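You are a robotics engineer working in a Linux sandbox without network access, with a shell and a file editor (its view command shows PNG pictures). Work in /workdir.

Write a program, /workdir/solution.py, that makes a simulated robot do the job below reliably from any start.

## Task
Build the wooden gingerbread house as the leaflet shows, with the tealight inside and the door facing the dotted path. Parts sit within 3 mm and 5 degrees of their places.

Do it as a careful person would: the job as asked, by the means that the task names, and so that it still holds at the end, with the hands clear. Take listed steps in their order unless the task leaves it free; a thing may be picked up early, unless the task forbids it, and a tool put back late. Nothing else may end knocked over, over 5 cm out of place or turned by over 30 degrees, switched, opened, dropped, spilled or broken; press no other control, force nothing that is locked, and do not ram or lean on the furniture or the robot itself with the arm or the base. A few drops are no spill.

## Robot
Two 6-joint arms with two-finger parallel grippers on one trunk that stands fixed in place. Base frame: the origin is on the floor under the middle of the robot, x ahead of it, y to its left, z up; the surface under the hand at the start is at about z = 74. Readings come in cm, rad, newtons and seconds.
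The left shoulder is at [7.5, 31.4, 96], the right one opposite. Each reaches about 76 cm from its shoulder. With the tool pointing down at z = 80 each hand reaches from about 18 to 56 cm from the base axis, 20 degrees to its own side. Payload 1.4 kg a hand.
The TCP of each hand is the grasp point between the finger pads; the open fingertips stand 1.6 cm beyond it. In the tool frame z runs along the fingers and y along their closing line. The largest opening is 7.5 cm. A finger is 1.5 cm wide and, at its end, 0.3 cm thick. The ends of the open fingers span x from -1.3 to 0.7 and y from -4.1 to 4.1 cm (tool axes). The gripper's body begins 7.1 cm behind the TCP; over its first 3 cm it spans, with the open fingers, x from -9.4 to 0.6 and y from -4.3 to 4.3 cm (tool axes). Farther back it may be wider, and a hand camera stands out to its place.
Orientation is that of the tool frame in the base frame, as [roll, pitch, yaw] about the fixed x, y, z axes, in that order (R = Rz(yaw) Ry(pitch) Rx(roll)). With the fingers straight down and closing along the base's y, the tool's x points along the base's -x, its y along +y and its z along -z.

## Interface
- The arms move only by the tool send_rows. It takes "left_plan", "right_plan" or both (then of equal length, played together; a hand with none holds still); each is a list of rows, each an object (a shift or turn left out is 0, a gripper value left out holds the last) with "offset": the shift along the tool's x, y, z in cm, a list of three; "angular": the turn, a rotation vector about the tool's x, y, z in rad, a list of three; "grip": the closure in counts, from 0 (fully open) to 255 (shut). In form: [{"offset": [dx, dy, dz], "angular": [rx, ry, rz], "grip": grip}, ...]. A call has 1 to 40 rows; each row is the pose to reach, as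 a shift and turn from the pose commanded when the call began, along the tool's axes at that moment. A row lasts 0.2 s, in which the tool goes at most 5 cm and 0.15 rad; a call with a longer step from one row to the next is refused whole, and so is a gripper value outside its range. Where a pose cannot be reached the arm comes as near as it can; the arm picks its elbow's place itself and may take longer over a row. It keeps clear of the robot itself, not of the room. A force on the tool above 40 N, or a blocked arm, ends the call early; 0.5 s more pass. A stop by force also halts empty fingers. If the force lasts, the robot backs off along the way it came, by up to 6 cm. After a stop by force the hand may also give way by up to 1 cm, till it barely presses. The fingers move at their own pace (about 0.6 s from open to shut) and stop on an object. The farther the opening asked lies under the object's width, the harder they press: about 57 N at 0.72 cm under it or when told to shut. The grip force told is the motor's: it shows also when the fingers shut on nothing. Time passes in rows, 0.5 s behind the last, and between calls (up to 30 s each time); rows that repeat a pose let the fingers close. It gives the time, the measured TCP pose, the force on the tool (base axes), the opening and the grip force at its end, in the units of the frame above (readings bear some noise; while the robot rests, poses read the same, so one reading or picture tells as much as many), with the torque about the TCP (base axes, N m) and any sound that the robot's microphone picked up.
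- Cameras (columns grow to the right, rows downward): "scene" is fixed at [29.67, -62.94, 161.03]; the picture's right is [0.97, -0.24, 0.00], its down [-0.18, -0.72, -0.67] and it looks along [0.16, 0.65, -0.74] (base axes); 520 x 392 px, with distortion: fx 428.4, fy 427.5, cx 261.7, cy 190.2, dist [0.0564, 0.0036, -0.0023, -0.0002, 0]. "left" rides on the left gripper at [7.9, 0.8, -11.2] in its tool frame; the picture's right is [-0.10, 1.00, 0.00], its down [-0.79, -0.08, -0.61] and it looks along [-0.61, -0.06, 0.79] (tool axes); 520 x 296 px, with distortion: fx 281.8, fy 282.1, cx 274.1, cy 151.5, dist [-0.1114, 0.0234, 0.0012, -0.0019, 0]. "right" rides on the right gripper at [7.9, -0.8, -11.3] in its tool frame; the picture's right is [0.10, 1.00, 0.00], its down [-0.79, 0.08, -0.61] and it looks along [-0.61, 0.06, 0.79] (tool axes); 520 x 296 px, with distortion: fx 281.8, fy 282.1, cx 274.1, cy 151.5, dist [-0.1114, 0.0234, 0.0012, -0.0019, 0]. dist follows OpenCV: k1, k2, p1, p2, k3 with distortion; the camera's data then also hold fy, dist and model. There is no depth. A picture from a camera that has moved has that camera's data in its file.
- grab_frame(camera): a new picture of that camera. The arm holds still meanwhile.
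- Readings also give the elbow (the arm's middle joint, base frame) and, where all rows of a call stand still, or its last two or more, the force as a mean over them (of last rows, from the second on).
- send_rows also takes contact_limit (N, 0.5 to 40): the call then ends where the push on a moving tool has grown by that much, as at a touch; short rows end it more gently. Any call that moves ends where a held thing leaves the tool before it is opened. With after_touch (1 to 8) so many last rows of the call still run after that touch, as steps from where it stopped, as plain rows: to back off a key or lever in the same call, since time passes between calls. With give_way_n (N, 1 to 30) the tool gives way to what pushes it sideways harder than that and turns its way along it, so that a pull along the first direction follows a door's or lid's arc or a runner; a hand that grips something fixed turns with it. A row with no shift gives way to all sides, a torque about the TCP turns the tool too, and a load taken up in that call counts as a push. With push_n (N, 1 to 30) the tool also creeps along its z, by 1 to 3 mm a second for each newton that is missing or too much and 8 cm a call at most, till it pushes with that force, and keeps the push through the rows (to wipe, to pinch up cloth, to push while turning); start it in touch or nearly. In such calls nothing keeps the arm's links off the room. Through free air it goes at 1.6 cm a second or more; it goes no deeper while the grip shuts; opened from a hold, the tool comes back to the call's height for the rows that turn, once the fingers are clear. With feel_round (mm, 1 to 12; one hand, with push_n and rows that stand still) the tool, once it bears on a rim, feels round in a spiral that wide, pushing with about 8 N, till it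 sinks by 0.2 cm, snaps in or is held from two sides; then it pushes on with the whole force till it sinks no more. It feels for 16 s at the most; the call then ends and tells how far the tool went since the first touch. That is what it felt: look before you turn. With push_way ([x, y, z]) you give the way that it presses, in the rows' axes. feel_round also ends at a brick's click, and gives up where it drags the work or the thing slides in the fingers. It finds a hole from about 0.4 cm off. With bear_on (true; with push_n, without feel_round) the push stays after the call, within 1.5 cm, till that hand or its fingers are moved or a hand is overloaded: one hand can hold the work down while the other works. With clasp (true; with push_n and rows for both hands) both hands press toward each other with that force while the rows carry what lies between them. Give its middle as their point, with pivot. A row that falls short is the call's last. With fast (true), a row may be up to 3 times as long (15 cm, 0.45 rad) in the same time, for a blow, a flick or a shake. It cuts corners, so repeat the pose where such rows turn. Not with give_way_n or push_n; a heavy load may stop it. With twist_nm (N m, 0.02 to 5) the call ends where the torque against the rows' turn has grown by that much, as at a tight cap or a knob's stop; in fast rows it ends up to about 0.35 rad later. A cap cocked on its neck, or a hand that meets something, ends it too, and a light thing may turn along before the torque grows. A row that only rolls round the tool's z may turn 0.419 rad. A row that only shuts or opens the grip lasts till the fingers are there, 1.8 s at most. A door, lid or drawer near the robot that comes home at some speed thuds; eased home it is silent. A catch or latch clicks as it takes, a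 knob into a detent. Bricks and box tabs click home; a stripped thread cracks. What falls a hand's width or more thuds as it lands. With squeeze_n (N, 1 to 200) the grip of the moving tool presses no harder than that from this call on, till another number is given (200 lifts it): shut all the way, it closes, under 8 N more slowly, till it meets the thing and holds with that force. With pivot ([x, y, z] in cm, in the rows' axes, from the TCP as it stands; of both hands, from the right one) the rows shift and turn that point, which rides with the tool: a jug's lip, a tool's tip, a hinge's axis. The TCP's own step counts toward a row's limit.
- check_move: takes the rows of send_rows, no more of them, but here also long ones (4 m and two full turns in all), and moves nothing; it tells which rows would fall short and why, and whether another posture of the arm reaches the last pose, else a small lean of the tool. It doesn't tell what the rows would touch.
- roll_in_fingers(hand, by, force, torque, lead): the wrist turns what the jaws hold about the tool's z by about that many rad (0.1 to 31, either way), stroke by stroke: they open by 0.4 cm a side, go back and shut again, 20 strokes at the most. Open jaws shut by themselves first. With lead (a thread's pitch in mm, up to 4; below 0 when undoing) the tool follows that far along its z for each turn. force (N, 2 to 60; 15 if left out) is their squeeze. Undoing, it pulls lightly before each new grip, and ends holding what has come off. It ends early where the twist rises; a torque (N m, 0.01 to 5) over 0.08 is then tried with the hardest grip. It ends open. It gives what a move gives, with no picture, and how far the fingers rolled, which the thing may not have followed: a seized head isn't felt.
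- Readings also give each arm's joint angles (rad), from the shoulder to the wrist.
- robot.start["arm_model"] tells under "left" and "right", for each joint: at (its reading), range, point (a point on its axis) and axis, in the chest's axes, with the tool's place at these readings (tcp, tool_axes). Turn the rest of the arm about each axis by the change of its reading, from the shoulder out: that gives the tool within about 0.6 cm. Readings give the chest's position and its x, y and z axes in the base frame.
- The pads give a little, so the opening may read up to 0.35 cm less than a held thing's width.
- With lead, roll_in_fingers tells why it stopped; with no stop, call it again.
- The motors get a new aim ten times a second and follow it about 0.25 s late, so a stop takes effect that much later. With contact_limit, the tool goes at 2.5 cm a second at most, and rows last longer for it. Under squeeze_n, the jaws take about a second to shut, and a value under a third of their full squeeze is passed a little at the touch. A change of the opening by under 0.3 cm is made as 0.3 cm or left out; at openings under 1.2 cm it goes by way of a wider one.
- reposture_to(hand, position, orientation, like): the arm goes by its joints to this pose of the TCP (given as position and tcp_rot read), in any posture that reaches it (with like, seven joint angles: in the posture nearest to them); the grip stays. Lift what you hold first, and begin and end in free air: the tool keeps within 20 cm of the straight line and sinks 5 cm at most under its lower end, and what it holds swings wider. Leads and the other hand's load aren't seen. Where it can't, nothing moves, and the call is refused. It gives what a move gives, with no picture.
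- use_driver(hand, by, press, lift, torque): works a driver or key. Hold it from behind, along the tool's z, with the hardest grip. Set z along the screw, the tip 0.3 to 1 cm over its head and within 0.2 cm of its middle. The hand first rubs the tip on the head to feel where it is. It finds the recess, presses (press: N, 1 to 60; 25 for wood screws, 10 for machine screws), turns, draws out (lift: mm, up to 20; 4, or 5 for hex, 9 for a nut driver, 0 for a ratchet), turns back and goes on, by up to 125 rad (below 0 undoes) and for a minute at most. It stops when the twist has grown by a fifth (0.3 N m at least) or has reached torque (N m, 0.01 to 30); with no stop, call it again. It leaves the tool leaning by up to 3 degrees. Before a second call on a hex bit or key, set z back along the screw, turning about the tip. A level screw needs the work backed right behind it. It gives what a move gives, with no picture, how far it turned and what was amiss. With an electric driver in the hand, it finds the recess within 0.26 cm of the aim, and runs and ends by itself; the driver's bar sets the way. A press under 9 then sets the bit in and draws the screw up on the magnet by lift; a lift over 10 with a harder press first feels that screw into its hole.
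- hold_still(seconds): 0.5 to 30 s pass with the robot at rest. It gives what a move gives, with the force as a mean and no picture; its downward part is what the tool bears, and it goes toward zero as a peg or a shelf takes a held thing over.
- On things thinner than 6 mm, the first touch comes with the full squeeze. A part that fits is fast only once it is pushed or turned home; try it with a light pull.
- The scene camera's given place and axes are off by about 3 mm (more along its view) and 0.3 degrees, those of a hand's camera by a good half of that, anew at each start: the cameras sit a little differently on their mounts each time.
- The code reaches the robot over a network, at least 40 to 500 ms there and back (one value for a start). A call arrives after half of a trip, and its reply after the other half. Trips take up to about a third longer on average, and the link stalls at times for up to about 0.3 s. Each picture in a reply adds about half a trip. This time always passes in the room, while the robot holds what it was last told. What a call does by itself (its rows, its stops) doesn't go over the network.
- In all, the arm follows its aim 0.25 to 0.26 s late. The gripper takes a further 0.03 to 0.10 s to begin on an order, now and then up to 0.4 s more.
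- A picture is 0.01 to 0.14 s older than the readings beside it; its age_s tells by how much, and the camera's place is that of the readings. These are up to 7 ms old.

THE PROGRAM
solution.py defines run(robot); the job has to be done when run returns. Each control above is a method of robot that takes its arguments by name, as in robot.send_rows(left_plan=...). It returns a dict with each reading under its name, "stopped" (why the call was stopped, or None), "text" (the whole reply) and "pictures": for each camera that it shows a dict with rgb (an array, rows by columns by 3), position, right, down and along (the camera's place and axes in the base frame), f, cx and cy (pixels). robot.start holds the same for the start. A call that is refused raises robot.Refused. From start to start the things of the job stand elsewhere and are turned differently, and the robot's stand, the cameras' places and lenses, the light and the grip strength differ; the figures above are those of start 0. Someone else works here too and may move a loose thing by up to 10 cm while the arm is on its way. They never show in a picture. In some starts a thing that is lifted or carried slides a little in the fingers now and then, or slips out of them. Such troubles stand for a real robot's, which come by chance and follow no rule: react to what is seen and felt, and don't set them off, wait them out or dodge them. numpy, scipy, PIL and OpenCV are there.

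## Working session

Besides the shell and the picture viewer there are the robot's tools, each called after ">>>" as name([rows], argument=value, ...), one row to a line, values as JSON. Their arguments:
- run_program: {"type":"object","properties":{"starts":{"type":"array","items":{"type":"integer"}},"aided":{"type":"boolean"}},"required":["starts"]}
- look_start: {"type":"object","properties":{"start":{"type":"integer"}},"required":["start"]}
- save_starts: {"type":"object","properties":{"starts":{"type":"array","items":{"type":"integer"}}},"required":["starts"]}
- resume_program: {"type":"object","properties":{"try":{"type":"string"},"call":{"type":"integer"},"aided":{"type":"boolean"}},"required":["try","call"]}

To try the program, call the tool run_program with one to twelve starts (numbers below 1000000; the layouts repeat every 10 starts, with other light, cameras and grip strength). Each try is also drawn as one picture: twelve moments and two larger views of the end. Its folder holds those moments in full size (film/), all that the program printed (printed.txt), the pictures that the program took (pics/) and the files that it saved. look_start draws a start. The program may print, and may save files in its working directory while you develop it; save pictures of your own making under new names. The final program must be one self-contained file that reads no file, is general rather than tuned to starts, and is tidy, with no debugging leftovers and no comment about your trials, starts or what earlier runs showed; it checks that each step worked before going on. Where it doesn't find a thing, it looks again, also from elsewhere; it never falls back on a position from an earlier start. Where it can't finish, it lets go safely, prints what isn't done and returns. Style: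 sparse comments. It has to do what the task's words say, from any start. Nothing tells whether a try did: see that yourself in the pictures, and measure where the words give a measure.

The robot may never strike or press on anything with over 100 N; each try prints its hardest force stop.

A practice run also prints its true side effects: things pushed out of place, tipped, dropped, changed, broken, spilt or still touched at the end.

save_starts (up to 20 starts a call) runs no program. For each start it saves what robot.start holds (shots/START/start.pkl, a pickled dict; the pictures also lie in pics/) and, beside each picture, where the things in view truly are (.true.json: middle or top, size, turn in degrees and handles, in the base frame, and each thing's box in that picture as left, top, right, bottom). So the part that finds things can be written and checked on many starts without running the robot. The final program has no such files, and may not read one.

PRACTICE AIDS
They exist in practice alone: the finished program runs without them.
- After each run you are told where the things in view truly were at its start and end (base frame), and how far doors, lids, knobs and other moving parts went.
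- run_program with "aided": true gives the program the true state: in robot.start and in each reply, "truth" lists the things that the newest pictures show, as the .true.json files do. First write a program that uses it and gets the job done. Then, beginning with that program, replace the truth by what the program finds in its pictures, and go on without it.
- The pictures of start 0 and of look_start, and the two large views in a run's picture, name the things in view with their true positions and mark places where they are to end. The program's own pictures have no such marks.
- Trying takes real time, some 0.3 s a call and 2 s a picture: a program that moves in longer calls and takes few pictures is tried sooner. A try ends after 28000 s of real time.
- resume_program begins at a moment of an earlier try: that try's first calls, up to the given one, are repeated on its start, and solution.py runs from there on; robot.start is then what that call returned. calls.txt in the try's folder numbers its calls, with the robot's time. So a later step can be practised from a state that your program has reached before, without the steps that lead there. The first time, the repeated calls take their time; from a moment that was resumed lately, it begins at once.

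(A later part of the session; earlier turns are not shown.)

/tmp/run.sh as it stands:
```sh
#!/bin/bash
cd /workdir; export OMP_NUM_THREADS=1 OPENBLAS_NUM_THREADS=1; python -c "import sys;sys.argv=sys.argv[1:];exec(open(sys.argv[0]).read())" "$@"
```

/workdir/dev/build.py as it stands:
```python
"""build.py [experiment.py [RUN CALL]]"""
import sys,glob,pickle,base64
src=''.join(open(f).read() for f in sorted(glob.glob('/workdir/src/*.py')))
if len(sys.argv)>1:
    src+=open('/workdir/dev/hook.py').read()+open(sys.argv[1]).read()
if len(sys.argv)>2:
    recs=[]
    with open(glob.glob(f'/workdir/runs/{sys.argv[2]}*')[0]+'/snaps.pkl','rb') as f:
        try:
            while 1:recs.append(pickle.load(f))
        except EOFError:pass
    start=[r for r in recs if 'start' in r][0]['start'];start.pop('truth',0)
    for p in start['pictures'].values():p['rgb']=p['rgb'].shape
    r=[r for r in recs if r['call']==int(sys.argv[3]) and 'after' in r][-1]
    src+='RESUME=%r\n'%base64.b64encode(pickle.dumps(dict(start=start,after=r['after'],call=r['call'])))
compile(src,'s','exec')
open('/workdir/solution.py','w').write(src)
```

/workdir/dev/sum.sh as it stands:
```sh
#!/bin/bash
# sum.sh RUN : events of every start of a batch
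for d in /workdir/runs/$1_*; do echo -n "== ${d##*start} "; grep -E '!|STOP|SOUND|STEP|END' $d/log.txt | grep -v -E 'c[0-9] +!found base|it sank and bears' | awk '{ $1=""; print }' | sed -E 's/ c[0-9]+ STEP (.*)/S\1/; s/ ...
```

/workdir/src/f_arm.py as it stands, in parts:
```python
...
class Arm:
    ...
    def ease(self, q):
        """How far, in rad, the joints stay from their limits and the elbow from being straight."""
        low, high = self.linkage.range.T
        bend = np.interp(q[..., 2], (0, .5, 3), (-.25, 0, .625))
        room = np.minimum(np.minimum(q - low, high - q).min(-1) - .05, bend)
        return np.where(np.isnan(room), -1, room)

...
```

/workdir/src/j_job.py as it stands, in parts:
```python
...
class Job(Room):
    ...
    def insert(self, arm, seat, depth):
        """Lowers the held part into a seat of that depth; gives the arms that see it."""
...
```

>>> run_program(starts=[230,237,238,239,240,241,242,243,244,245])

```text
start 230: the program ran to its end; ended at 1518 s after 682 calls; force stops 0; side effects: none; picture: runs/035_start230/film.png
truly, at the start (base frame, cm): snowy house base middle [57.7, 2.4, 77.8], turned -84.0 degrees; door gable middle [59.1, 37.8, 81.0], turned -82.0 degrees; window gable middle [60.6, 26.3, 81.0], turned -82.0 degrees; side wall middle [54.3, 37.2, 77.9], turned -82.0 degrees; side wall middle [55.8, 25.7, 77.9], turned -82.0 degrees; roof panel middle [51.6, -17.4, 75.2], turned -88.0 degrees; roof panel middle [51.2, -29.5, 75.2], turned -91.0 degrees; ridge bar middle [67.7, -17.9, 75.2], turned -12.0 degrees; chimney middle [62.7, -34.8, 75.6], turned -100.0 degrees; battery tealight middle [42.5, 11.2, 75.8], turned -110.0 degrees; wooden fir middle [36.4, 19.5, 77.1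], turned -61.0 degrees; wooden fir middle [44.5, 29.1, 77.1], turned -108.0 degrees; striped lamp post middle [49.1, 35.9, 77.1], turned -84.0 degrees
truly, at the end (base frame, cm): snowy house base middle [57.7, 2.4, 77.8], turned -84.0 degrees; door gable middle [55.5, 2.1, 81.8], turned -84.0 degrees; side wall middle [59.9, 7.1, 78.7], turned 6.0 degrees; roof panel middle [60.0, 7.0, 84.2], turned 96.0 degrees; roof panel middle [61.0, -1.7, 84.2], turned -84.0 degrees; ridge bar middle [60.5, 2.6, 87.6], turned 96.0 degrees; chimney middle [60.5, 2.6, 89.1], turned -89.0 degrees; wooden fir middle [51.4, -5.5, 78.7], turned -52.0 degrees; wooden fir middle [49.8, 8.6, 78.7], turned -75.0 degrees; striped lamp post middle [49.1, 4.4, 78.7], turned 125.0 degrees

start 237: the program ran to its end; ended at 1228 s after 576 calls; force stops 0; side effects: none; picture: runs/035_start237/film.png
truly, at the start (base frame, cm): snowy house base middle [49.0, 0.3, 77.8], turned -91.0 degrees; door gable middle [60.8, 30.7, 81.0], turned -98.0 degrees; window gable middle [59.2, 19.3, 81.0], turned -98.0 degrees; side wall middle [56.0, 31.4, 77.9], turned -98.0 degrees; side wall middle [54.5, 19.9, 77.9], turned -98.0 degrees; roof panel middle [47.8, -17.0, 75.2], turned -95.0 degrees; roof panel middle [44.9, -29.8, 75.2], turned -95.0 degrees; ridge bar middle [63.0, -18.6, 75.2], turned -14.0 degrees; chimney middle [71.7, -29.1, 75.6], turned -73.0 degrees; battery tealight middle [45.5, 14.9, 75.8], turned -112.0 degrees; wooden fir middle [40.4, 22.2, 77.1], turned -53.0 degrees; wooden fir middle [47.6, 25.4, 77.1], turned -65.0 degrees; striped lamp post middle [37.5, 28.2, 77.1], turned -89.0 degrees
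truly, at the end (base frame, cm): snowy house base middle [49.1, 0.3, 77.8], turned -91.0 degrees; door gable middle [46.8, 0.4, 81.8], turned -91.0 degrees; window gable middle [56.8, 0.2, 81.8], turned -91.0 degrees; side wall middle [51.7, -4.2, 78.7], turned 178.0 degrees; side wall middle [51.9, 4.7, 78.7], turned -1.0 degrees; roof panel middle [51.9, 4.6, 84.2], turned 89.0 degrees; roof panel middle [51.7, -4.1, 84.2], turned -91.0 degrees; ridge bar middle [52.0, 0.4, 87.6], turned -91.0 degrees; chimney middle [52.0, 0.4, 89.1], turned 6.0 degrees; wooden fir middle [42.1, 7.6, 78.7], turned -18.0 degrees; wooden fir middle [41.7, -6.6, 78.7], turned 40.0 degrees; striped lamp post middle [40.9, 3.5, 78.7], turned -16.0 degrees

start 238: the program ran to its end; ended at 1414 s after 637 calls; force stops 0; side effects: none; picture: runs/035_start238/film.png
truly, at the start (base frame, cm): snowy house base middle [49.3, 12.8, 77.8], turned -85.0 degrees; door gable middle [60.4, 43.9, 81.0], turned -68.0 degrees; window gable middle [64.8, 33.2, 81.0], turned -68.0 degrees; side wall middle [55.9, 42.1, 77.9], turned -68.0 degrees; side wall middle [60.4, 31.4, 77.9], turned -68.0 degrees; roof panel middle [46.3, -7.2, 75.2], turned -85.0 degrees; roof panel middle [50.1, -22.0, 75.2], turned -72.0 degrees; ridge bar middle [63.3, -6.4, 75.2], turned -13.0 degrees; chimney middle [64.5, -19.8, 75.6], turned -93.0 degrees; battery tealight middle [48.0, 29.2, 75.8], turned -120.0 degrees; wooden fir middle [39.5, 27.4, 77.1], turned -95.0 degrees; wooden fir middle [42.4, 38.7, 77.1], turned -58.0 degrees; striped lamp post middle [47.7, 42.5, 77.1], turned -54.0 degrees; slotted wall holder middle [60.4, 37.6, 75.1], turned -68.0 degrees
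truly, at the end (base frame, cm): snowy house base middle [49.3, 12.8, 77.8], turned -85.0 degrees; door gable middle [47.0, 12.7, 81.8], turned -85.0 degrees; side wall middle [52.4, 8.5, 78.7], turned 4.0 degrees; side wall middle [51.6, 17.5, 78.7], turned 4.0 degrees; roof panel middle [52.5, 8.7, 84.2], turned -85.0 degrees; roof panel middle [51.6, 17.4, 84.2], turned 95.0 degrees; ridge bar middle [52.2, 13.2, 87.6], turned -85.0 degrees; chimney middle [52.2, 13.2, 89.1], turned -24.0 degrees; wooden fir middle [42.7, 5.1, 78.7], turned -28.0 degrees; wooden fir middle [41.6, 19.3, 78.7], turned -46.0 degrees; striped lamp post middle [40.9, 15.1, 78.7], turned -95.0 degrees

start 239: the program ran to its end; ended at 1441 s after 666 calls; force stops 0; side effects: none; picture: runs/035_start239/film.png
truly, at the start (base frame, cm): snowy house base middle [57.6, 2.3, 77.8], turned -100.0 degrees; door gable middle [61.1, 33.4, 81.0], turned -102.0 degrees; window gable middle [58.7, 22.1, 81.0], turned -102.0 degrees; side wall middle [56.4, 34.4, 77.9], turned -102.0 degrees; side wall middle [54.0, 23.1, 77.9], turned -102.0 degrees; roof panel middle [50.4, -16.6, 75.2], turned -100.0 degrees; roof panel middle [42.3, -30.3, 75.2], turned -89.0 degrees; ridge bar middle [61.8, -18.5, 75.2], turned -10.0 degrees; chimney middle [54.3, -30.1, 75.6], turned -79.0 degrees; battery tealight middle [43.1, 18.4, 75.8], turned -104.0 degrees; wooden fir middle [40.3, 24.7, 77.1], turned -83.0 degrees; wooden fir middle [42.0, 29.9, 77.1], turned -93.0 degrees; striped lamp post middle [46.1, 34.9, 77.1], turned -123.0 degrees; slotted wall holder middle [57.5, 28.2, 75.1], turned -102.0 degrees
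truly, at the end (base frame, cm): snowy house base middle [57.6, 2.3, 77.8], turned -100.0 degrees; door gable middle [55.5, 2.7, 81.8], turned -100.0 degrees; window gable middle [65.3, 1.0, 81.8], turned -100.0 degrees; side wall middle [61.2, 6.2, 78.7], turned 170.0 degrees; roof panel middle [61.2, 6.2, 84.2], turned 80.0 degrees; roof panel middle [59.6, -2.4, 84.2], turned -100.0 degrees; ridge bar middle [60.5, 1.7, 87.6], turned 80.0 degrees; chimney middle [60.5, 1.7, 89.1], turned 29.0 degrees; wooden fir middle [51.9, 10.5, 78.7], turned -45.0 degrees; wooden fir middle [49.3, -3.4, 78.7], turned -11.0 degrees; striped lamp post middle [50.1, 6.7, 78.7], turned -72.0 degrees

start 240: the program ran to its end; ended at 1818 s after 799 calls; force stops 0; side effects: none; picture: runs/035_start240/film.png
truly, at the start (base frame, cm): snowy house base middle [57.7, 2.3, 77.8], turned -84.0 degrees; door gable middle [59.1, 37.8, 81.0], turned -82.0 degrees; window gable middle [60.6, 26.3, 81.0], turned -82.0 degrees; side wall middle [54.3, 37.2, 77.9], turned -82.0 degrees; side wall middle [55.8, 25.7, 77.9], turned -82.0 degrees; roof panel middle [51.6, -17.4, 75.2], turned -88.0 degrees; roof panel middle [51.2, -29.5, 75.2], turned -91.0 degrees; ridge bar middle [67.7, -18.0, 75.2], turned -12.0 degrees; chimney middle [62.7, -34.8, 75.6], turned -100.0 degrees; battery tealight middle [42.5, 11.2, 75.8], turned -111.0 degrees; wooden fir middle [36.4, 19.5, 77.1], turned -61.0 degrees; wooden fir middle [44.5, 29.1, 77.1], turned -108.0 degrees; striped lamp post middle [49.1, 35.8, 77.1], turned -84.0 degrees
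truly, at the end (base frame, cm): snowy house base middle [57.7, 2.3, 77.8], turned -84.0 degrees; door gable middle [55.5, 2.0, 81.8], turned -84.0 degrees; window gable middle [65.4, 3.0, 81.8], turned -84.0 degrees; side wall middle [60.0, 7.0, 78.7], turned 6.0 degrees; roof panel middle [59.9, 6.9, 84.2], turned 96.0 degrees; roof panel middle [61.0, -1.8, 84.2], turned -84.0 degrees; ridge bar middle [60.5, 2.6, 87.6], turned 96.0 degrees; chimney middle [60.5, 2.6, 89.1], turned -8.0 degrees; wooden fir middle [51.3, -5.5, 78.7], turned -61.0 degrees; wooden fir middle [49.9, 8.6, 78.7], turned -64.0 degrees; striped lamp post middle [49.1, 4.4, 78.7], turned -157.0 degrees

start 241: the program ran to its end; ended at 1342 s after 592 calls; force stops 0; side effects: none; picture: runs/035_start241/film.png
truly, at the start (base frame, cm): snowy house base middle [52.3, 2.9, 77.8], turned -96.0 degrees; door gable middle [58.1, 33.5, 81.0], turned -90.0 degrees; window gable middle [58.0, 21.9, 81.0], turned -90.0 degrees; side wall middle [53.3, 33.6, 77.9], turned -90.0 degrees; side wall middle [53.2, 22.0, 77.9], turned -90.0 degrees; roof panel middle [50.8, -14.7, 75.2], turned -93.0 degrees; roof panel middle [42.7, -31.0, 75.2], turned -110.0 degrees; ridge bar middle [63.0, -18.5, 75.2], turned 3.0 degrees; chimney middle [56.5, -30.3, 75.6], turned -103.0 degrees; battery tealight middle [36.0, 15.1, 75.8], turned -97.0 degrees; wooden fir middle [38.9, 21.1, 77.1], turned -107.0 degrees; wooden fir middle [36.9, 30.1, 77.1], turned -119.0 degrees; striped lamp post middle [47.2, 35.9, 77.1], turned -85.0 degrees; slotted wall holder middle [55.6, 27.7, 75.1], turned -90.0 degrees
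truly, at the end (base frame, cm): snowy house base middle [52.3, 2.9, 77.8], turned -96.0 degrees; door gable middle [50.1, 3.2, 81.8], turned -97.0 degrees; side wall middle [55.5, 7.1, 78.7], turned -7.0 degrees; roof panel middle [55.5, 7.0, 84.2], turned 83.0 degrees; roof panel middle [54.5, -1.7, 84.2], turned -97.0 degrees; ridge bar middle [55.1, 2.5, 87.6], turned 84.0 degrees; chimney middle [55.1, 2.5, 89.1], turned -91.0 degrees; wooden fir middle [46.0, 10.8, 78.7], turned -92.0 degrees; wooden fir middle [44.4, -3.3, 78.7], turned -21.0 degrees; striped lamp post middle [44.5, 6.8, 78.7], turned 172.0 degrees

start 242: the program ran to its end; ended at 1182 s after 566 calls; force stops 0; side effects: none; picture: runs/035_start242/film.png
truly, at the start (base frame, cm): snowy house base middle [49.2, 2.3, 77.8], turned -100.0 degrees; door gable middle [59.1, 33.8, 81.0], turned -80.0 degrees; window gable middle [61.2, 22.4, 81.0], turned -80.0 degrees; side wall middle [54.4, 32.9, 77.9], turned -80.0 degrees; side wall middle [56.5, 21.5, 77.9], turned -80.0 degrees; roof panel middle [45.3, -15.3, 75.2], turned -91.0 degrees; roof panel middle [45.9, -31.0, 75.2], turned -79.0 degrees; ridge bar middle [59.2, -18.2, 75.2], turned -22.0 degrees; chimney middle [71.6, -30.8, 75.6], turned -102.0 degrees; battery tealight middle [47.0, 17.5, 75.8], turned -90.0 degrees; wooden fir middle [43.5, 23.9, 77.1], turned -68.0 degrees; wooden fir middle [43.2, 30.4, 77.1], turned -84.0 degrees; striped lamp post middle [47.7, 36.3, 77.1], turned -67.0 degrees
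truly, at the end (base frame, cm): snowy house base middle [49.3, 2.3, 77.8], turned -100.0 degrees; door gable middle [47.0, 2.7, 81.8], turned -100.0 degrees; window gable middle [56.9, 1.0, 81.8], turned -100.0 degrees; side wall middle [52.7, 6.2, 78.7], turned -10.0 degrees; roof panel middle [52.7, 6.1, 84.2], turned 80.0 degrees; roof panel middle [51.2, -2.5, 84.2], turned -100.0 degrees; ridge bar middle [52.1, 1.9, 87.6], turned 80.0 degrees; chimney middle [52.1, 1.9, 89.1], turned -11.0 degrees; wooden fir middle [43.4, 10.5, 78.7], turned -42.0 degrees; wooden fir middle [41.0, -3.5, 78.7], turned -35.0 degrees; striped lamp post middle [41.7, 6.7, 78.7], turned -72.0 degrees

start 243: the program ran to its end; ended at 1209 s after 604 calls; force stops 0; side effects: none; picture: runs/035_start243/film.png
truly, at the start (base frame, cm): snowy house base middle [50.6, 2.1, 77.8], turned -86.0 degrees; door gable middle [63.8, 31.9, 81.0], turned -93.0 degrees; window gable middle [63.2, 20.3, 81.0], turned -93.0 degrees; side wall middle [59.0, 32.2, 77.9], turned -93.0 degrees; side wall middle [58.4, 20.6, 77.9], turned -93.0 degrees; roof panel middle [47.4, -16.3, 75.2], turned -84.0 degrees; roof panel middle [47.0, -31.9, 75.2], turned -81.0 degrees; ridge bar middle [67.1, -14.1, 75.2], turned 16.0 degrees; chimney middle [57.7, -33.7, 75.6], turned -82.0 degrees; battery tealight middle [35.6, 12.3, 75.8], turned -95.0 degrees; wooden fir middle [37.5, 22.6, 77.1], turned -112.0 degrees; wooden fir middle [36.4, 29.9, 77.1], turned -114.0 degrees; striped lamp post middle [49.9, 39.3, 77.1], turned -108.0 degrees; slotted wall holder middle [61.1, 26.2, 75.1], turned -93.0 degrees
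truly, at the end (base frame, cm): snowy house base middle [50.6, 2.1, 77.8], turned -86.0 degrees; door gable middle [48.3, 1.9, 81.8], turned -86.0 degrees; window gable middle [58.3, 2.7, 81.8], turned -86.0 degrees; side wall middle [52.9, 6.8, 78.7], turned -176.0 degrees; side wall middle [53.6, -2.2, 78.7], turned 4.0 degrees; roof panel middle [53.6, -2.1, 84.2], turned -86.0 degrees; roof panel middle [53.1, 6.7, 84.2], turned 94.0 degrees; ridge bar middle [53.4, 2.3, 87.6], turned 94.0 degrees; chimney middle [53.4, 2.3, 89.1], turned 32.0 degrees; wooden fir middle [44.0, -5.5, 78.7], turned 3.0 degrees; wooden fir middle [42.9, 8.6, 78.7], turned -82.0 degrees; striped lamp post middle [42.1, 4.5, 78.7], turned -157.0 degrees

start 244: the program ran to its end; ended at 1358 s after 615 calls; force stops 0; side effects: none; picture: runs/035_start244/film.png
truly, at the start (base frame, cm): snowy house base middle [57.1, 3.1, 77.8], turned -85.0 degrees; door gable middle [59.7, 34.1, 81.0], turned -80.0 degrees; window gable middle [61.8, 22.7, 81.0], turned -80.0 degrees; side wall middle [55.0, 33.3, 77.9], turned -80.0 degrees; side wall middle [57.1, 21.9, 77.9], turned -80.0 degrees; roof panel middle [44.4, -17.3, 75.2], turned -93.0 degrees; roof panel middle [45.6, -31.8, 75.2], turned -70.0 degrees; ridge bar middle [65.2, -17.5, 75.2], turned -15.0 degrees; chimney middle [73.3, -18.6, 75.6], turned -84.0 degrees; battery tealight middle [44.4, 18.9, 75.8], turned -110.0 degrees; wooden fir middle [35.1, 18.6, 77.1], turned -126.0 degrees; wooden fir middle [38.4, 26.6, 77.1], turned -71.0 degrees; striped lamp post middle [48.2, 41.4, 77.1], turned -101.0 degrees; slotted wall holder middle [58.4, 28.0, 75.1], turned -80.0 degrees
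truly, at the end (base frame, cm): snowy house base middle [57.1, 3.1, 77.8], turned -85.0 degrees; door gable middle [54.9, 2.8, 81.8], turned -85.0 degrees; window gable middle [64.9, 3.7, 81.8], turned -85.0 degrees; side wall middle [59.5, 7.8, 78.7], turned 5.0 degrees; roof panel middle [59.4, 7.6, 84.2], turned 95.0 degrees; roof panel middle [60.2, -1.1, 84.2], turned -85.0 degrees; ridge bar middle [60.0, 3.5, 87.6], turned -85.0 degrees; chimney middle [60.1, 3.4, 89.1], turned -60.0 degrees; wooden fir middle [50.7, -4.6, 78.7], turned -123.0 degrees; wooden fir middle [49.4, 9.5, 78.7], turned -169.0 degrees; striped lamp post middle [48.7, 5.4, 78.7], turned -107.0 degrees

start 245: the program ran to its end; ended at 1427 s after 636 calls; force stops 0; side effects: none; picture: runs/035_start245/film.png
truly, at the start (base frame, cm): snowy house base middle [50.4, 3.5, 77.8], turned -92.0 degrees; door gable middle [63.1, 33.5, 81.0], turned -82.0 degrees; window gable middle [64.7, 22.0, 81.0], turned -82.0 degrees; side wall middle [58.3, 32.9, 77.9], turned -82.0 degrees; side wall middle [59.9, 21.4, 77.9], turned -82.0 degrees; roof panel middle [44.0, -14.6, 75.2], turned -89.0 degrees; roof panel middle [40.3, -27.1, 75.2], turned -87.0 degrees; ridge bar middle [61.5, -17.3, 75.2], turned -38.0 degrees; chimney middle [65.0, -33.6, 75.6], turned -63.0 degrees; battery tealight middle [45.2, 17.7, 75.8], turned -84.0 degrees; wooden fir middle [49.0, 23.5, 77.1], turned -59.0 degrees; wooden fir middle [35.5, 26.7, 77.1], turned -113.0 degrees; striped lamp post middle [47.9, 28.9, 77.1], turned -69.0 degrees; slotted wall holder middle [61.5, 27.4, 75.1], turned -82.0 degrees
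truly, at the end (base frame, cm): snowy house base middle [56.3, 2.0, 77.8], turned -91.0 degrees; door gable middle [54.1, 2.0, 81.8], turned -91.0 degrees; window gable middle [64.1, 1.9, 81.8], turned -91.0 degrees; side wall middle [59.1, 6.5, 78.7], turned -2.0 degrees; roof panel middle [59.2, 6.4, 84.2], turned 89.0 degrees; roof panel middle [58.9, -2.4, 84.2], turned -91.0 degrees; ridge bar middle [59.1, 2.0, 87.6], turned -90.0 degrees; chimney middle [59.2, 2.0, 89.1], turned -28.0 degrees; wooden fir middle [49.4, 9.3, 78.7], turned -112.0 degrees; wooden fir middle [49.0, -4.9, 78.7], turned -151.0 degrees; striped lamp post middle [48.1, 5.2, 78.7], turned -14.0 degrees
```

```bash
cd /workdir; cp -r src /tmp/src_035; bash dev/sum.sh 035
```

```text
== 230 S-1; c272 STOP send_rows stopped in row 8 (right hand): the held thing lef; c273 T:right arm: stopped in row 8 (right hand): the held thing left ; c276 found roof panel;S6; c682 END;
== 237 S-1; c21 turn fi False;S1; c275 gone roof panel 1 307; c275 found roof panel; c275 T:the roof panel has moved;S6; c453 turn fi True;S10; c501 turn fi True;S11; c576 END;
== 238 S-1; c23 turn ba True;S1; c557 turn ba True;S11; c637 END;
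== 239 S-1; c20 turn fi False; c64 slip [0.03 -0.06 0.21 1.1 0.6 -0.1] 21 -> 53; c72 slip [0.05 -0.06 0.12 -1.4 -1.8 -0.1] 19 -> 49;S1; c583 gone fir 4 97; c583 T:the fir has moved; c586 found fir;S11; c666 END;
== 240 S-1; c43 turn fi True;S1; c465 T:left arm: too far; c465 PUT BACK roof panel; c477 T:this grip does not bring the roof panel to its place;S7; c617 turn ba False;S9; c799 END;
== 241 S-1; c457 turn ba True;S10; c547 turn ba True; c592 END;
== 242 S-1; c22 turn fi True;S1; c403 gone chimney 0 226; c403 found chimney; c403 T:the chimney has moved;S9; c451 turn fi+fi True;S10; c566 END;
== 243 S-1; c189 turn ho False;S4; c432 turn ba True;S9; c533 turn ba False;S11; c604 END;
== 244 S-1; c20 turn ba+fi True; c22 turn fi True;S1; c615 END;
== 245 S-1; c20 gone base 17 331; c20 T:the base has moved; c23 found base; c27 turn ba True; c44 turn fi True;S1; c636 END;
```

```bash
cd /workdir && awk '/STEP 6/{f=1} /STEP 7/{f=0} f' runs/035_start240/log.txt | grep -v -E "^ *[0-9]+ c[0-9]+ +(look|slide|jaws)" | cut -c1-140 | head -90
```

```text
  656 c337  STEP 6
  657 c337  RELAY -inf
  668 c337  PICK right roof panel [ 51.81 -17.9   74.  ] tool z [-0.  0. -1.]
  671 c338    travel left 1 to [ 24.9   49.04 101.96] qerr [-3 -3  3  4  7  4]
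  673 c339    travel right 2 to [48.82 -6.83 86.49] qerr [ 2 -3 -4  2  0 -1]
  675 c341    travel right 1 to [ 52.1  -18.1   83.27] qerr [ -3   2   4 -13  -4  -1]
  680 c347      align [0.07 0.09 -0.05 -0.5 -0.1 -1.7] ok
  682 c350      align [0.04 0.01 0.02 0.0 0.5 0.5] ok
  689 c354    travel right 2 to [ 35.76 -12.33  77.75] qerr [ 0 12  8 -2  3  2]
  696 c359      align [-0.11 -0.04 -0.15 -0.1 0.4 0.0] ok
  702 c364  PICK left roof panel [ 36.18 -11.89  74.  ] tool z [-0.09 -0.33 -0.94]
  704 c366    travel right 1 to [ 25.   -49.19 102.18] qerr [ -1 -10   2  -5   8  -1]
  707 c367    travel left 1 to [40.04  1.63 82.76] qerr [ 0 -1 -4 -8 -8  2]
  709 c369    travel left 1 to [37.14 -9.26 83.13] qerr [-1  1 -6  1  2 -1]
  714 c375      align [0.02 0.06 -0.07 -0.1 -0.1 -1.4] ok
  716 c378      align [0.04 0.03 0.05 -0.4 0.2 -0.2] ok
  719 c381  PLACE roof panel
  719 c381      part [-6.06 26.04 -15.25 34.9 -29.7 -92.3]
  723 c382    travel left 2 to [47.88 16.32 88.  ] qerr [-5  2  6 -3 -1  0]
  728 c384    travel left 1 to [58.99  9.   86.85] qerr [ 4  3  3 12  8 -5]
  735 c386    travel right 1 to [46.26 -0.6  88.34] qerr [ 3 -7  4  3 -9 -5]
  735 c386    watcher 2 [36.08 -6.45 95.21] [ 0.76  0.45 -0.47]
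  738 c388      part [0.11 0.47 2.49 0.2 -0.6 0.2]
  745 c393      part [-0.05 -0.16 1.47 0.4 0.7 -0.1]
  745 c393      align [-0.00 -0.01 0.07 0.4 0.7 -0.1] ok
  745 c393    sink
  748 c394      dip [10. 13.] -> [11.  2.  0. -2.  0.  2.] F [-2.3, 1.2, 1.5]
  753 c396      part [-0.32 0.05 1.19 0.5 0.7 -0.3]
  756 c398      press 5 [ 1.  1.  2. -3.  0.  0.]
  759 c400      part [-0.32 0.05 1.13 0.1 0.8 -0.6]
  764 c402      press 9 [ 4. 11. -2. -7. -2. -2.]
  770 c406      part [-0.17 0.01 0.67 -5.1 2.2 -2.4]
  778 c409      part [-0.22 -0.15 0.68 -5.1 1.3 -2.0]
  782 c411      press 5 [ 0.  0. -2.  0.  0.  0.]
  786 c413      part [-0.22 -0.15 0.66 -5.9 1.4 -2.0]
  790 c415      press 9 [ 0.  0.  2. -2.  0.  0.]
  794 c417      part [-0.20 -0.14 0.66 -5.8 1.4 -1.8]
  794 c417    sunk
  801 c420      part [-0.02 -0.02 1.14 -10.1 3.3 -1.7]
  814 c428      part [0.39 0.04 1.43 0.0 0.2 -0.2]
  814 c428      align [0.43 0.17 0.03 0.0 0.2 -0.2] 
  823 c433      part [-0.47 -0.26 1.90 -0.9 0.9 -0.3]
  823 c433      align [-0.43 -0.12 0.50 -0.9 0.9 -0.3] 
  839 c441      part [-0.55 0.08 2.05 -0.1 0.7 -0.4]
  839 c441      align [-0.51 0.22 0.65 -0.1 0.7 -0.4] 
  855 c449      part [0.37 -0.04 1.24 0.2 -0.8 0.1]
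  855 c449      align [0.41 0.10 -0.16 0.2 -0.8 0.1] 
  868 c454      part [-0.49 -0.03 2.21 -0.9 -0.0 -0.4]
  868 c454      align [-0.44 0.11 0.81 -0.9 -0.0 -0.4] 
  885 c462      part [-0.34 0.04 1.61 -1.0 1.3 -1.0]
  885 c462      align [-0.30 0.17 0.21 -1.0 1.3 -1.0] ok
  885 c462    sink
  887 c463      dip [12. 16.] -> [  5.  44. -42.  35.  -2.   2.] F [0.6, 1.6, 1.0]
  890 c465      part [0.34 0.60 1.00 0.9 1.4 -0.1]
  890 c465    sunk
  890 c465  !TROUBLE left arm: too far
  890 c465  PLACE roof panel
  890 c465  !PUT BACK roof panel
  895 c466    travel right 1 to [ 25.3  -49.03 102.19] qerr [ 5 -4 -5  1 -4  2]
  902 c468    travel left 3 to [ 35.62 -12.25  78.08] qerr [ 4  4 -3  2 -2  9]
  908 c472      align [-0.21 0.18 -0.07 -0.2 0.2 -0.0] ok
  915 c477  !TROUBLE this grip does not bring the roof panel to its place
  915 c477  PICK left roof panel [ 35.84 -11.7   74.  ] tool z [-0.09 -0.33 -0.94]
  916 c478    travel left 1 to [39.34  2.21 82.09] qerr [-1 18  2 -4 -4  2]
  918 c480    travel left 1 to [36.96 -9.38 83.44] qerr [  3   1  -6 -11   2  -2]
  925 c486      align [0.22 -0.08 0.32 0.3 0.2 -0.1] 
  929 c490      align [0.13 -0.01 0.16 0.2 0.1 0.7] 
  933 c494      align [-0.10 0.08 -0.18 -0.1 -0.1 0.3] ok
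  938 c499      align [0.13 -0.02 0.03 0.3 0.4 1.1] ok
  942 c502  PLACE roof panel
  942 c502      part [-6.53 25.78 -14.71 33.9 -29.5 -92.4]
  946 c503    travel left 2 to [47.76 16.18 88.54] qerr [ 1 -9  0  4  9  3]
  949 c505    travel left 1 to [58.77  8.95 86.81] qerr [ 1  3  4 10  3 -1]
  956 c506    travel right 1 to [46.23 -0.49 88.43] qerr [ 4 -1 -8  8 -5  5]
  956 c506    watcher 2 [35.99 -6.26 95.28] [ 0.76  0.44 -0.47]
  959 c508      part [0.07 0.46 2.49 0.5 -0.4 0.4]
  965 c513      part [-0.09 -0.27 1.36 -0.3 0.3 -0.0]
  965 c513      align [-0.05 -0.12 -0.04 -0.3 0.3 -0.0] 
  971 c518      part [0.06 -0.00 1.28 0.1 0.1 -0.2]
  971 c518      align [0.10 0.15 -0.12 0.1 0.1 -0.2] 
  978 c524      part [-0.08 -0.20 1.29 -0.3 0.5 0.0]
  978 c524      align [-0.03 -0.05 -0.11 -0.3 0.5 0.0] ok
  978 c524    sink
  980 c525      dip [ 8. 11.] -> [5. 0. 0. 0. 0. 0.] F [0.7, 0.6, 0.6]
  984 c527      part [-0.23 -0.07 1.13 -0.1 0.5 -0.2]
  987 c529      press 5 [ 2.  4.  0. -2.  0.  0.]
  990 c531      part [-0.16 -0.08 0.99 -1.6 0.9 -0.7]
  993 c533      press 9 [ 11.  17.   0. -12.   1.   0.]
  997 c535      part [-0.00 0.16 0.06 -0.1 0.5 -0.5]
  997 c535    sunk
```

```bash
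cd /workdir && cat > /tmp/t.py <<'EOF'
import sys,re
sys.path.insert(0,'/workdir')
from dev.view import *
np.set_printoptions(precision=2)
r=Run('035_start240');j=r.job;arm=j.arms['left']
for x in r.recs:
    if x['kind']=='move' and x['side']=='left' and 384<=x['call']<=464:
        i=lambda v:' '.join('%4d'%k for k in (v*1000).round())
        print(x['call'],'F' if x['free'] else '-','want',i(x['path'][-1]-x['q0']),'| err',i(x['q1']-x['path'][-1]),'| drag',i(x['drag']),'| ease %.2f'%arm.ease(x['q1']),x['q1'] if x['call'] in(384,394,463) else '')
print(arm.linkage.range.T)
EOF
/tmp/run.sh /tmp/t.py
```

```text
384 F want   37  140  -41 -635  -95  616 | err    4    3    3   12    8   -5 | drag    9   23   11   10   12   12 | ease 0.18 [0.2  0.86 1.23 0.36 1.02 0.42]
389 F want    9   41  -37  -20   -2   14 | err    0    5   -1   13    2    2 | drag    9   22   11   14   15   14 | ease 0.17 
390 F want   -4    0    0  -17  -19    0 | err   -3    0   -2   -2    5    0 | drag    9   20   11   19   16   13 | ease 0.17 
391 F want    0    0    0    5   -4    0 | err    0    0    0    0   -1    0 | drag    9   20   11   18   17   13 | ease 0.17 
394 - want   10   13    0    0    0    0 | err    1  -11    0   -2    0    2 | drag    9   20   11   18   17   13 | ease 0.17 [0.21 0.91 1.19 0.34 1.   0.43]
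407 - want    7  128 -255  240   -6  -22 | err   -7  -17    2   13   -4  -13 | drag    9   20   11   18   17   13 | ease 0.11 
418 - want  -18 -129  251 -228    7   32 | err    2   11    0   -2    0    5 | drag    9   20   11   18   17   13 | ease 0.17 
421 F want   -6  320 -690  596  -40 -107 | err   -3    1   18   -8  -11    0 | drag    9   20   11   18   17   13 | ease 0.01 
422 F want    7  -13    0    0   21    0 | err    2  -10    0   -7    3    0 | drag    8   20   15   21   13   13 | ease 0.01 
423 F want   -5   16    0    0  -25    0 | err   -4   10   -3    3    6    0 | drag    8   16   15   21   12   13 | ease 0.00 
424 F want    0   -8    0    0  -11    0 | err    0    5  -14    2    6    0 | drag    7   13   15   21   14   13 | ease 0.00 
429 F want    0    0    0  -15  -14   15 | err    0   -2   -7   -6    3   -3 | drag    7   15   15   21   16   13 | ease 0.00 
430 F want    6    0    0   16   21    3 | err    1    4    9    5    0    3 | drag    7   15   15   18   17   14 | ease 0.00 
431 F want    0    0  -16    0   -4   -4 | err   -1   -9   -5    0   -1    2 | drag    8   15   15   17   17   13 | ease -0.00 
434 F want    3   74 -131   81    8   -9 | err    2   -8   -2   -4    6   -5 | drag    8   15   13   17   17   14 | ease -0.07 
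435 F want    0    0   16    0    0    7 | err    0    4  -28   17    0   -2 | drag    7   17   13   18   15   12 | ease -0.08 
436 F want    0    9    0    0    0    0 | err   -2   41  -42   32  -10   -2 | drag    7   17   17   18   15   13 | ease -0.10 
437 F want    0  -20    0   -8    7    0 | err    0  -34   42  -64  -13    6 | drag    7   13   17   18   15   13 | ease -0.08 
442 F want    1   49  -86   41    6    1 | err    1  -26   60  -26    3    2 | drag    7   10   17   14   19   13 | ease -0.07 
443 F want    6    0    0  -10   19    3 | err    1    3   -2    5    6    1 | drag    8   14   21   18   18   12 | ease -0.07 
444 F want    0   -4    0    0    0    0 | err   -2   28  -68   28  -13   -2 | drag    7   14   21   20   16   12 | ease -0.11 
445 F want    0    0   15    0    8    0 | err   -1   51  -59   49    1    0 | drag    7   18   21   20   16   12 | ease -0.13 
450 F want    0    0  -10    0   -9    5 | err   -2    2  -16  -13    0    4 | drag    7   18   24   20   15   12 | ease -0.11 
451 F want    8    0    0   28   25   -4 | err    1  -38   55  -24   -1    0 | drag    7   18   20   20   15   11 | ease -0.09 
452 F want    0   10    0    0    0    0 | err   -4  -35   53  -31  -12    2 | drag    8   18   20   24   15   11 | ease -0.06 
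455 F want    0   31  -55   28   -1    0 | err   -1  -15   44  -14    1    0 | drag    8   23   20   24   15   11 | ease -0.07 
456 F want    0   10    0  -26  -12    6 | err   -4   37  -63   38   -7   -6 | drag    8   27   24   24   16   11 | ease -0.10 
457 F want    0   -5    0    0   -4    0 | err   -3  -25   23  -26  -14    0 | drag    8   23   24   24   13   13 | ease -0.09 
458 F want    6    0   25    0   22    0 | err    1   14  -28   20   -6    0 | drag    8   18   24   24    9   13 | ease -0.09 
463 - want   12   16    0    0    0    0 | err   -7   28  -42   35   -2    2 | drag    8   18   24   24   11   13 | ease -0.12 [0.21 1.37 0.25 1.08 0.96 0.35]
[[-2.58 -1.54  0.03 -1.54  0.03 -2.06]
 [ 3.02  2.06  3.05  1.54  3.11  2.06]]
```

```bash
cd /workdir && python dev/build.py && cp solution.py /tmp/final_036.py && wc -l solution.py && grep -n -E "open\(|print\(|truth|pickle|development" solution.py; grep -n "^ *#" solution.py | grep -v -- "----" | cut -c1-140; awk 'length>120' solution.py; python -c "import solution"
```

```text
1882 solution.py
1881:        print(f'Stopped: {trouble}. Not in place:', ', '.join(step[0] for step in STEPS[len(job.built):]))
11:# Lengths are in cm; a pose is a 4 x 4 matrix.
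162:        # Scattered sample points keep straight edges from snapping to the pixel grid.
234:# Each shape stands on z = 0. The house's origin lies under the ring, with y toward its back.
392:# An edge as drawn, or with a shadow on one of its sides.
610:        # Neighbouring edge points err together, so each counts for little.
719:    # Errors of the readings: six joint zeros, a shift of the arm, the first joint's play, a passing error at the hand.
978:# The leaflet's order: part, its place on the base, and how deep it goes down along its own z.
986:# Where the fingertips end on each part, and how wide it is there.
1031:            # Taken higher up, a small part leaves the flat hand's camera room over the table.
1115:        # Near both ends the way need be no wider than they are.
1262:# How far a piece may be from where it is expected, in cm and degrees along its own axes.
1433:# Posts to look from: swing, reach, height, pitch, roll and twist.
1671:            # Standing in the opposite slot, the wall offers more grips than in the holder.
```

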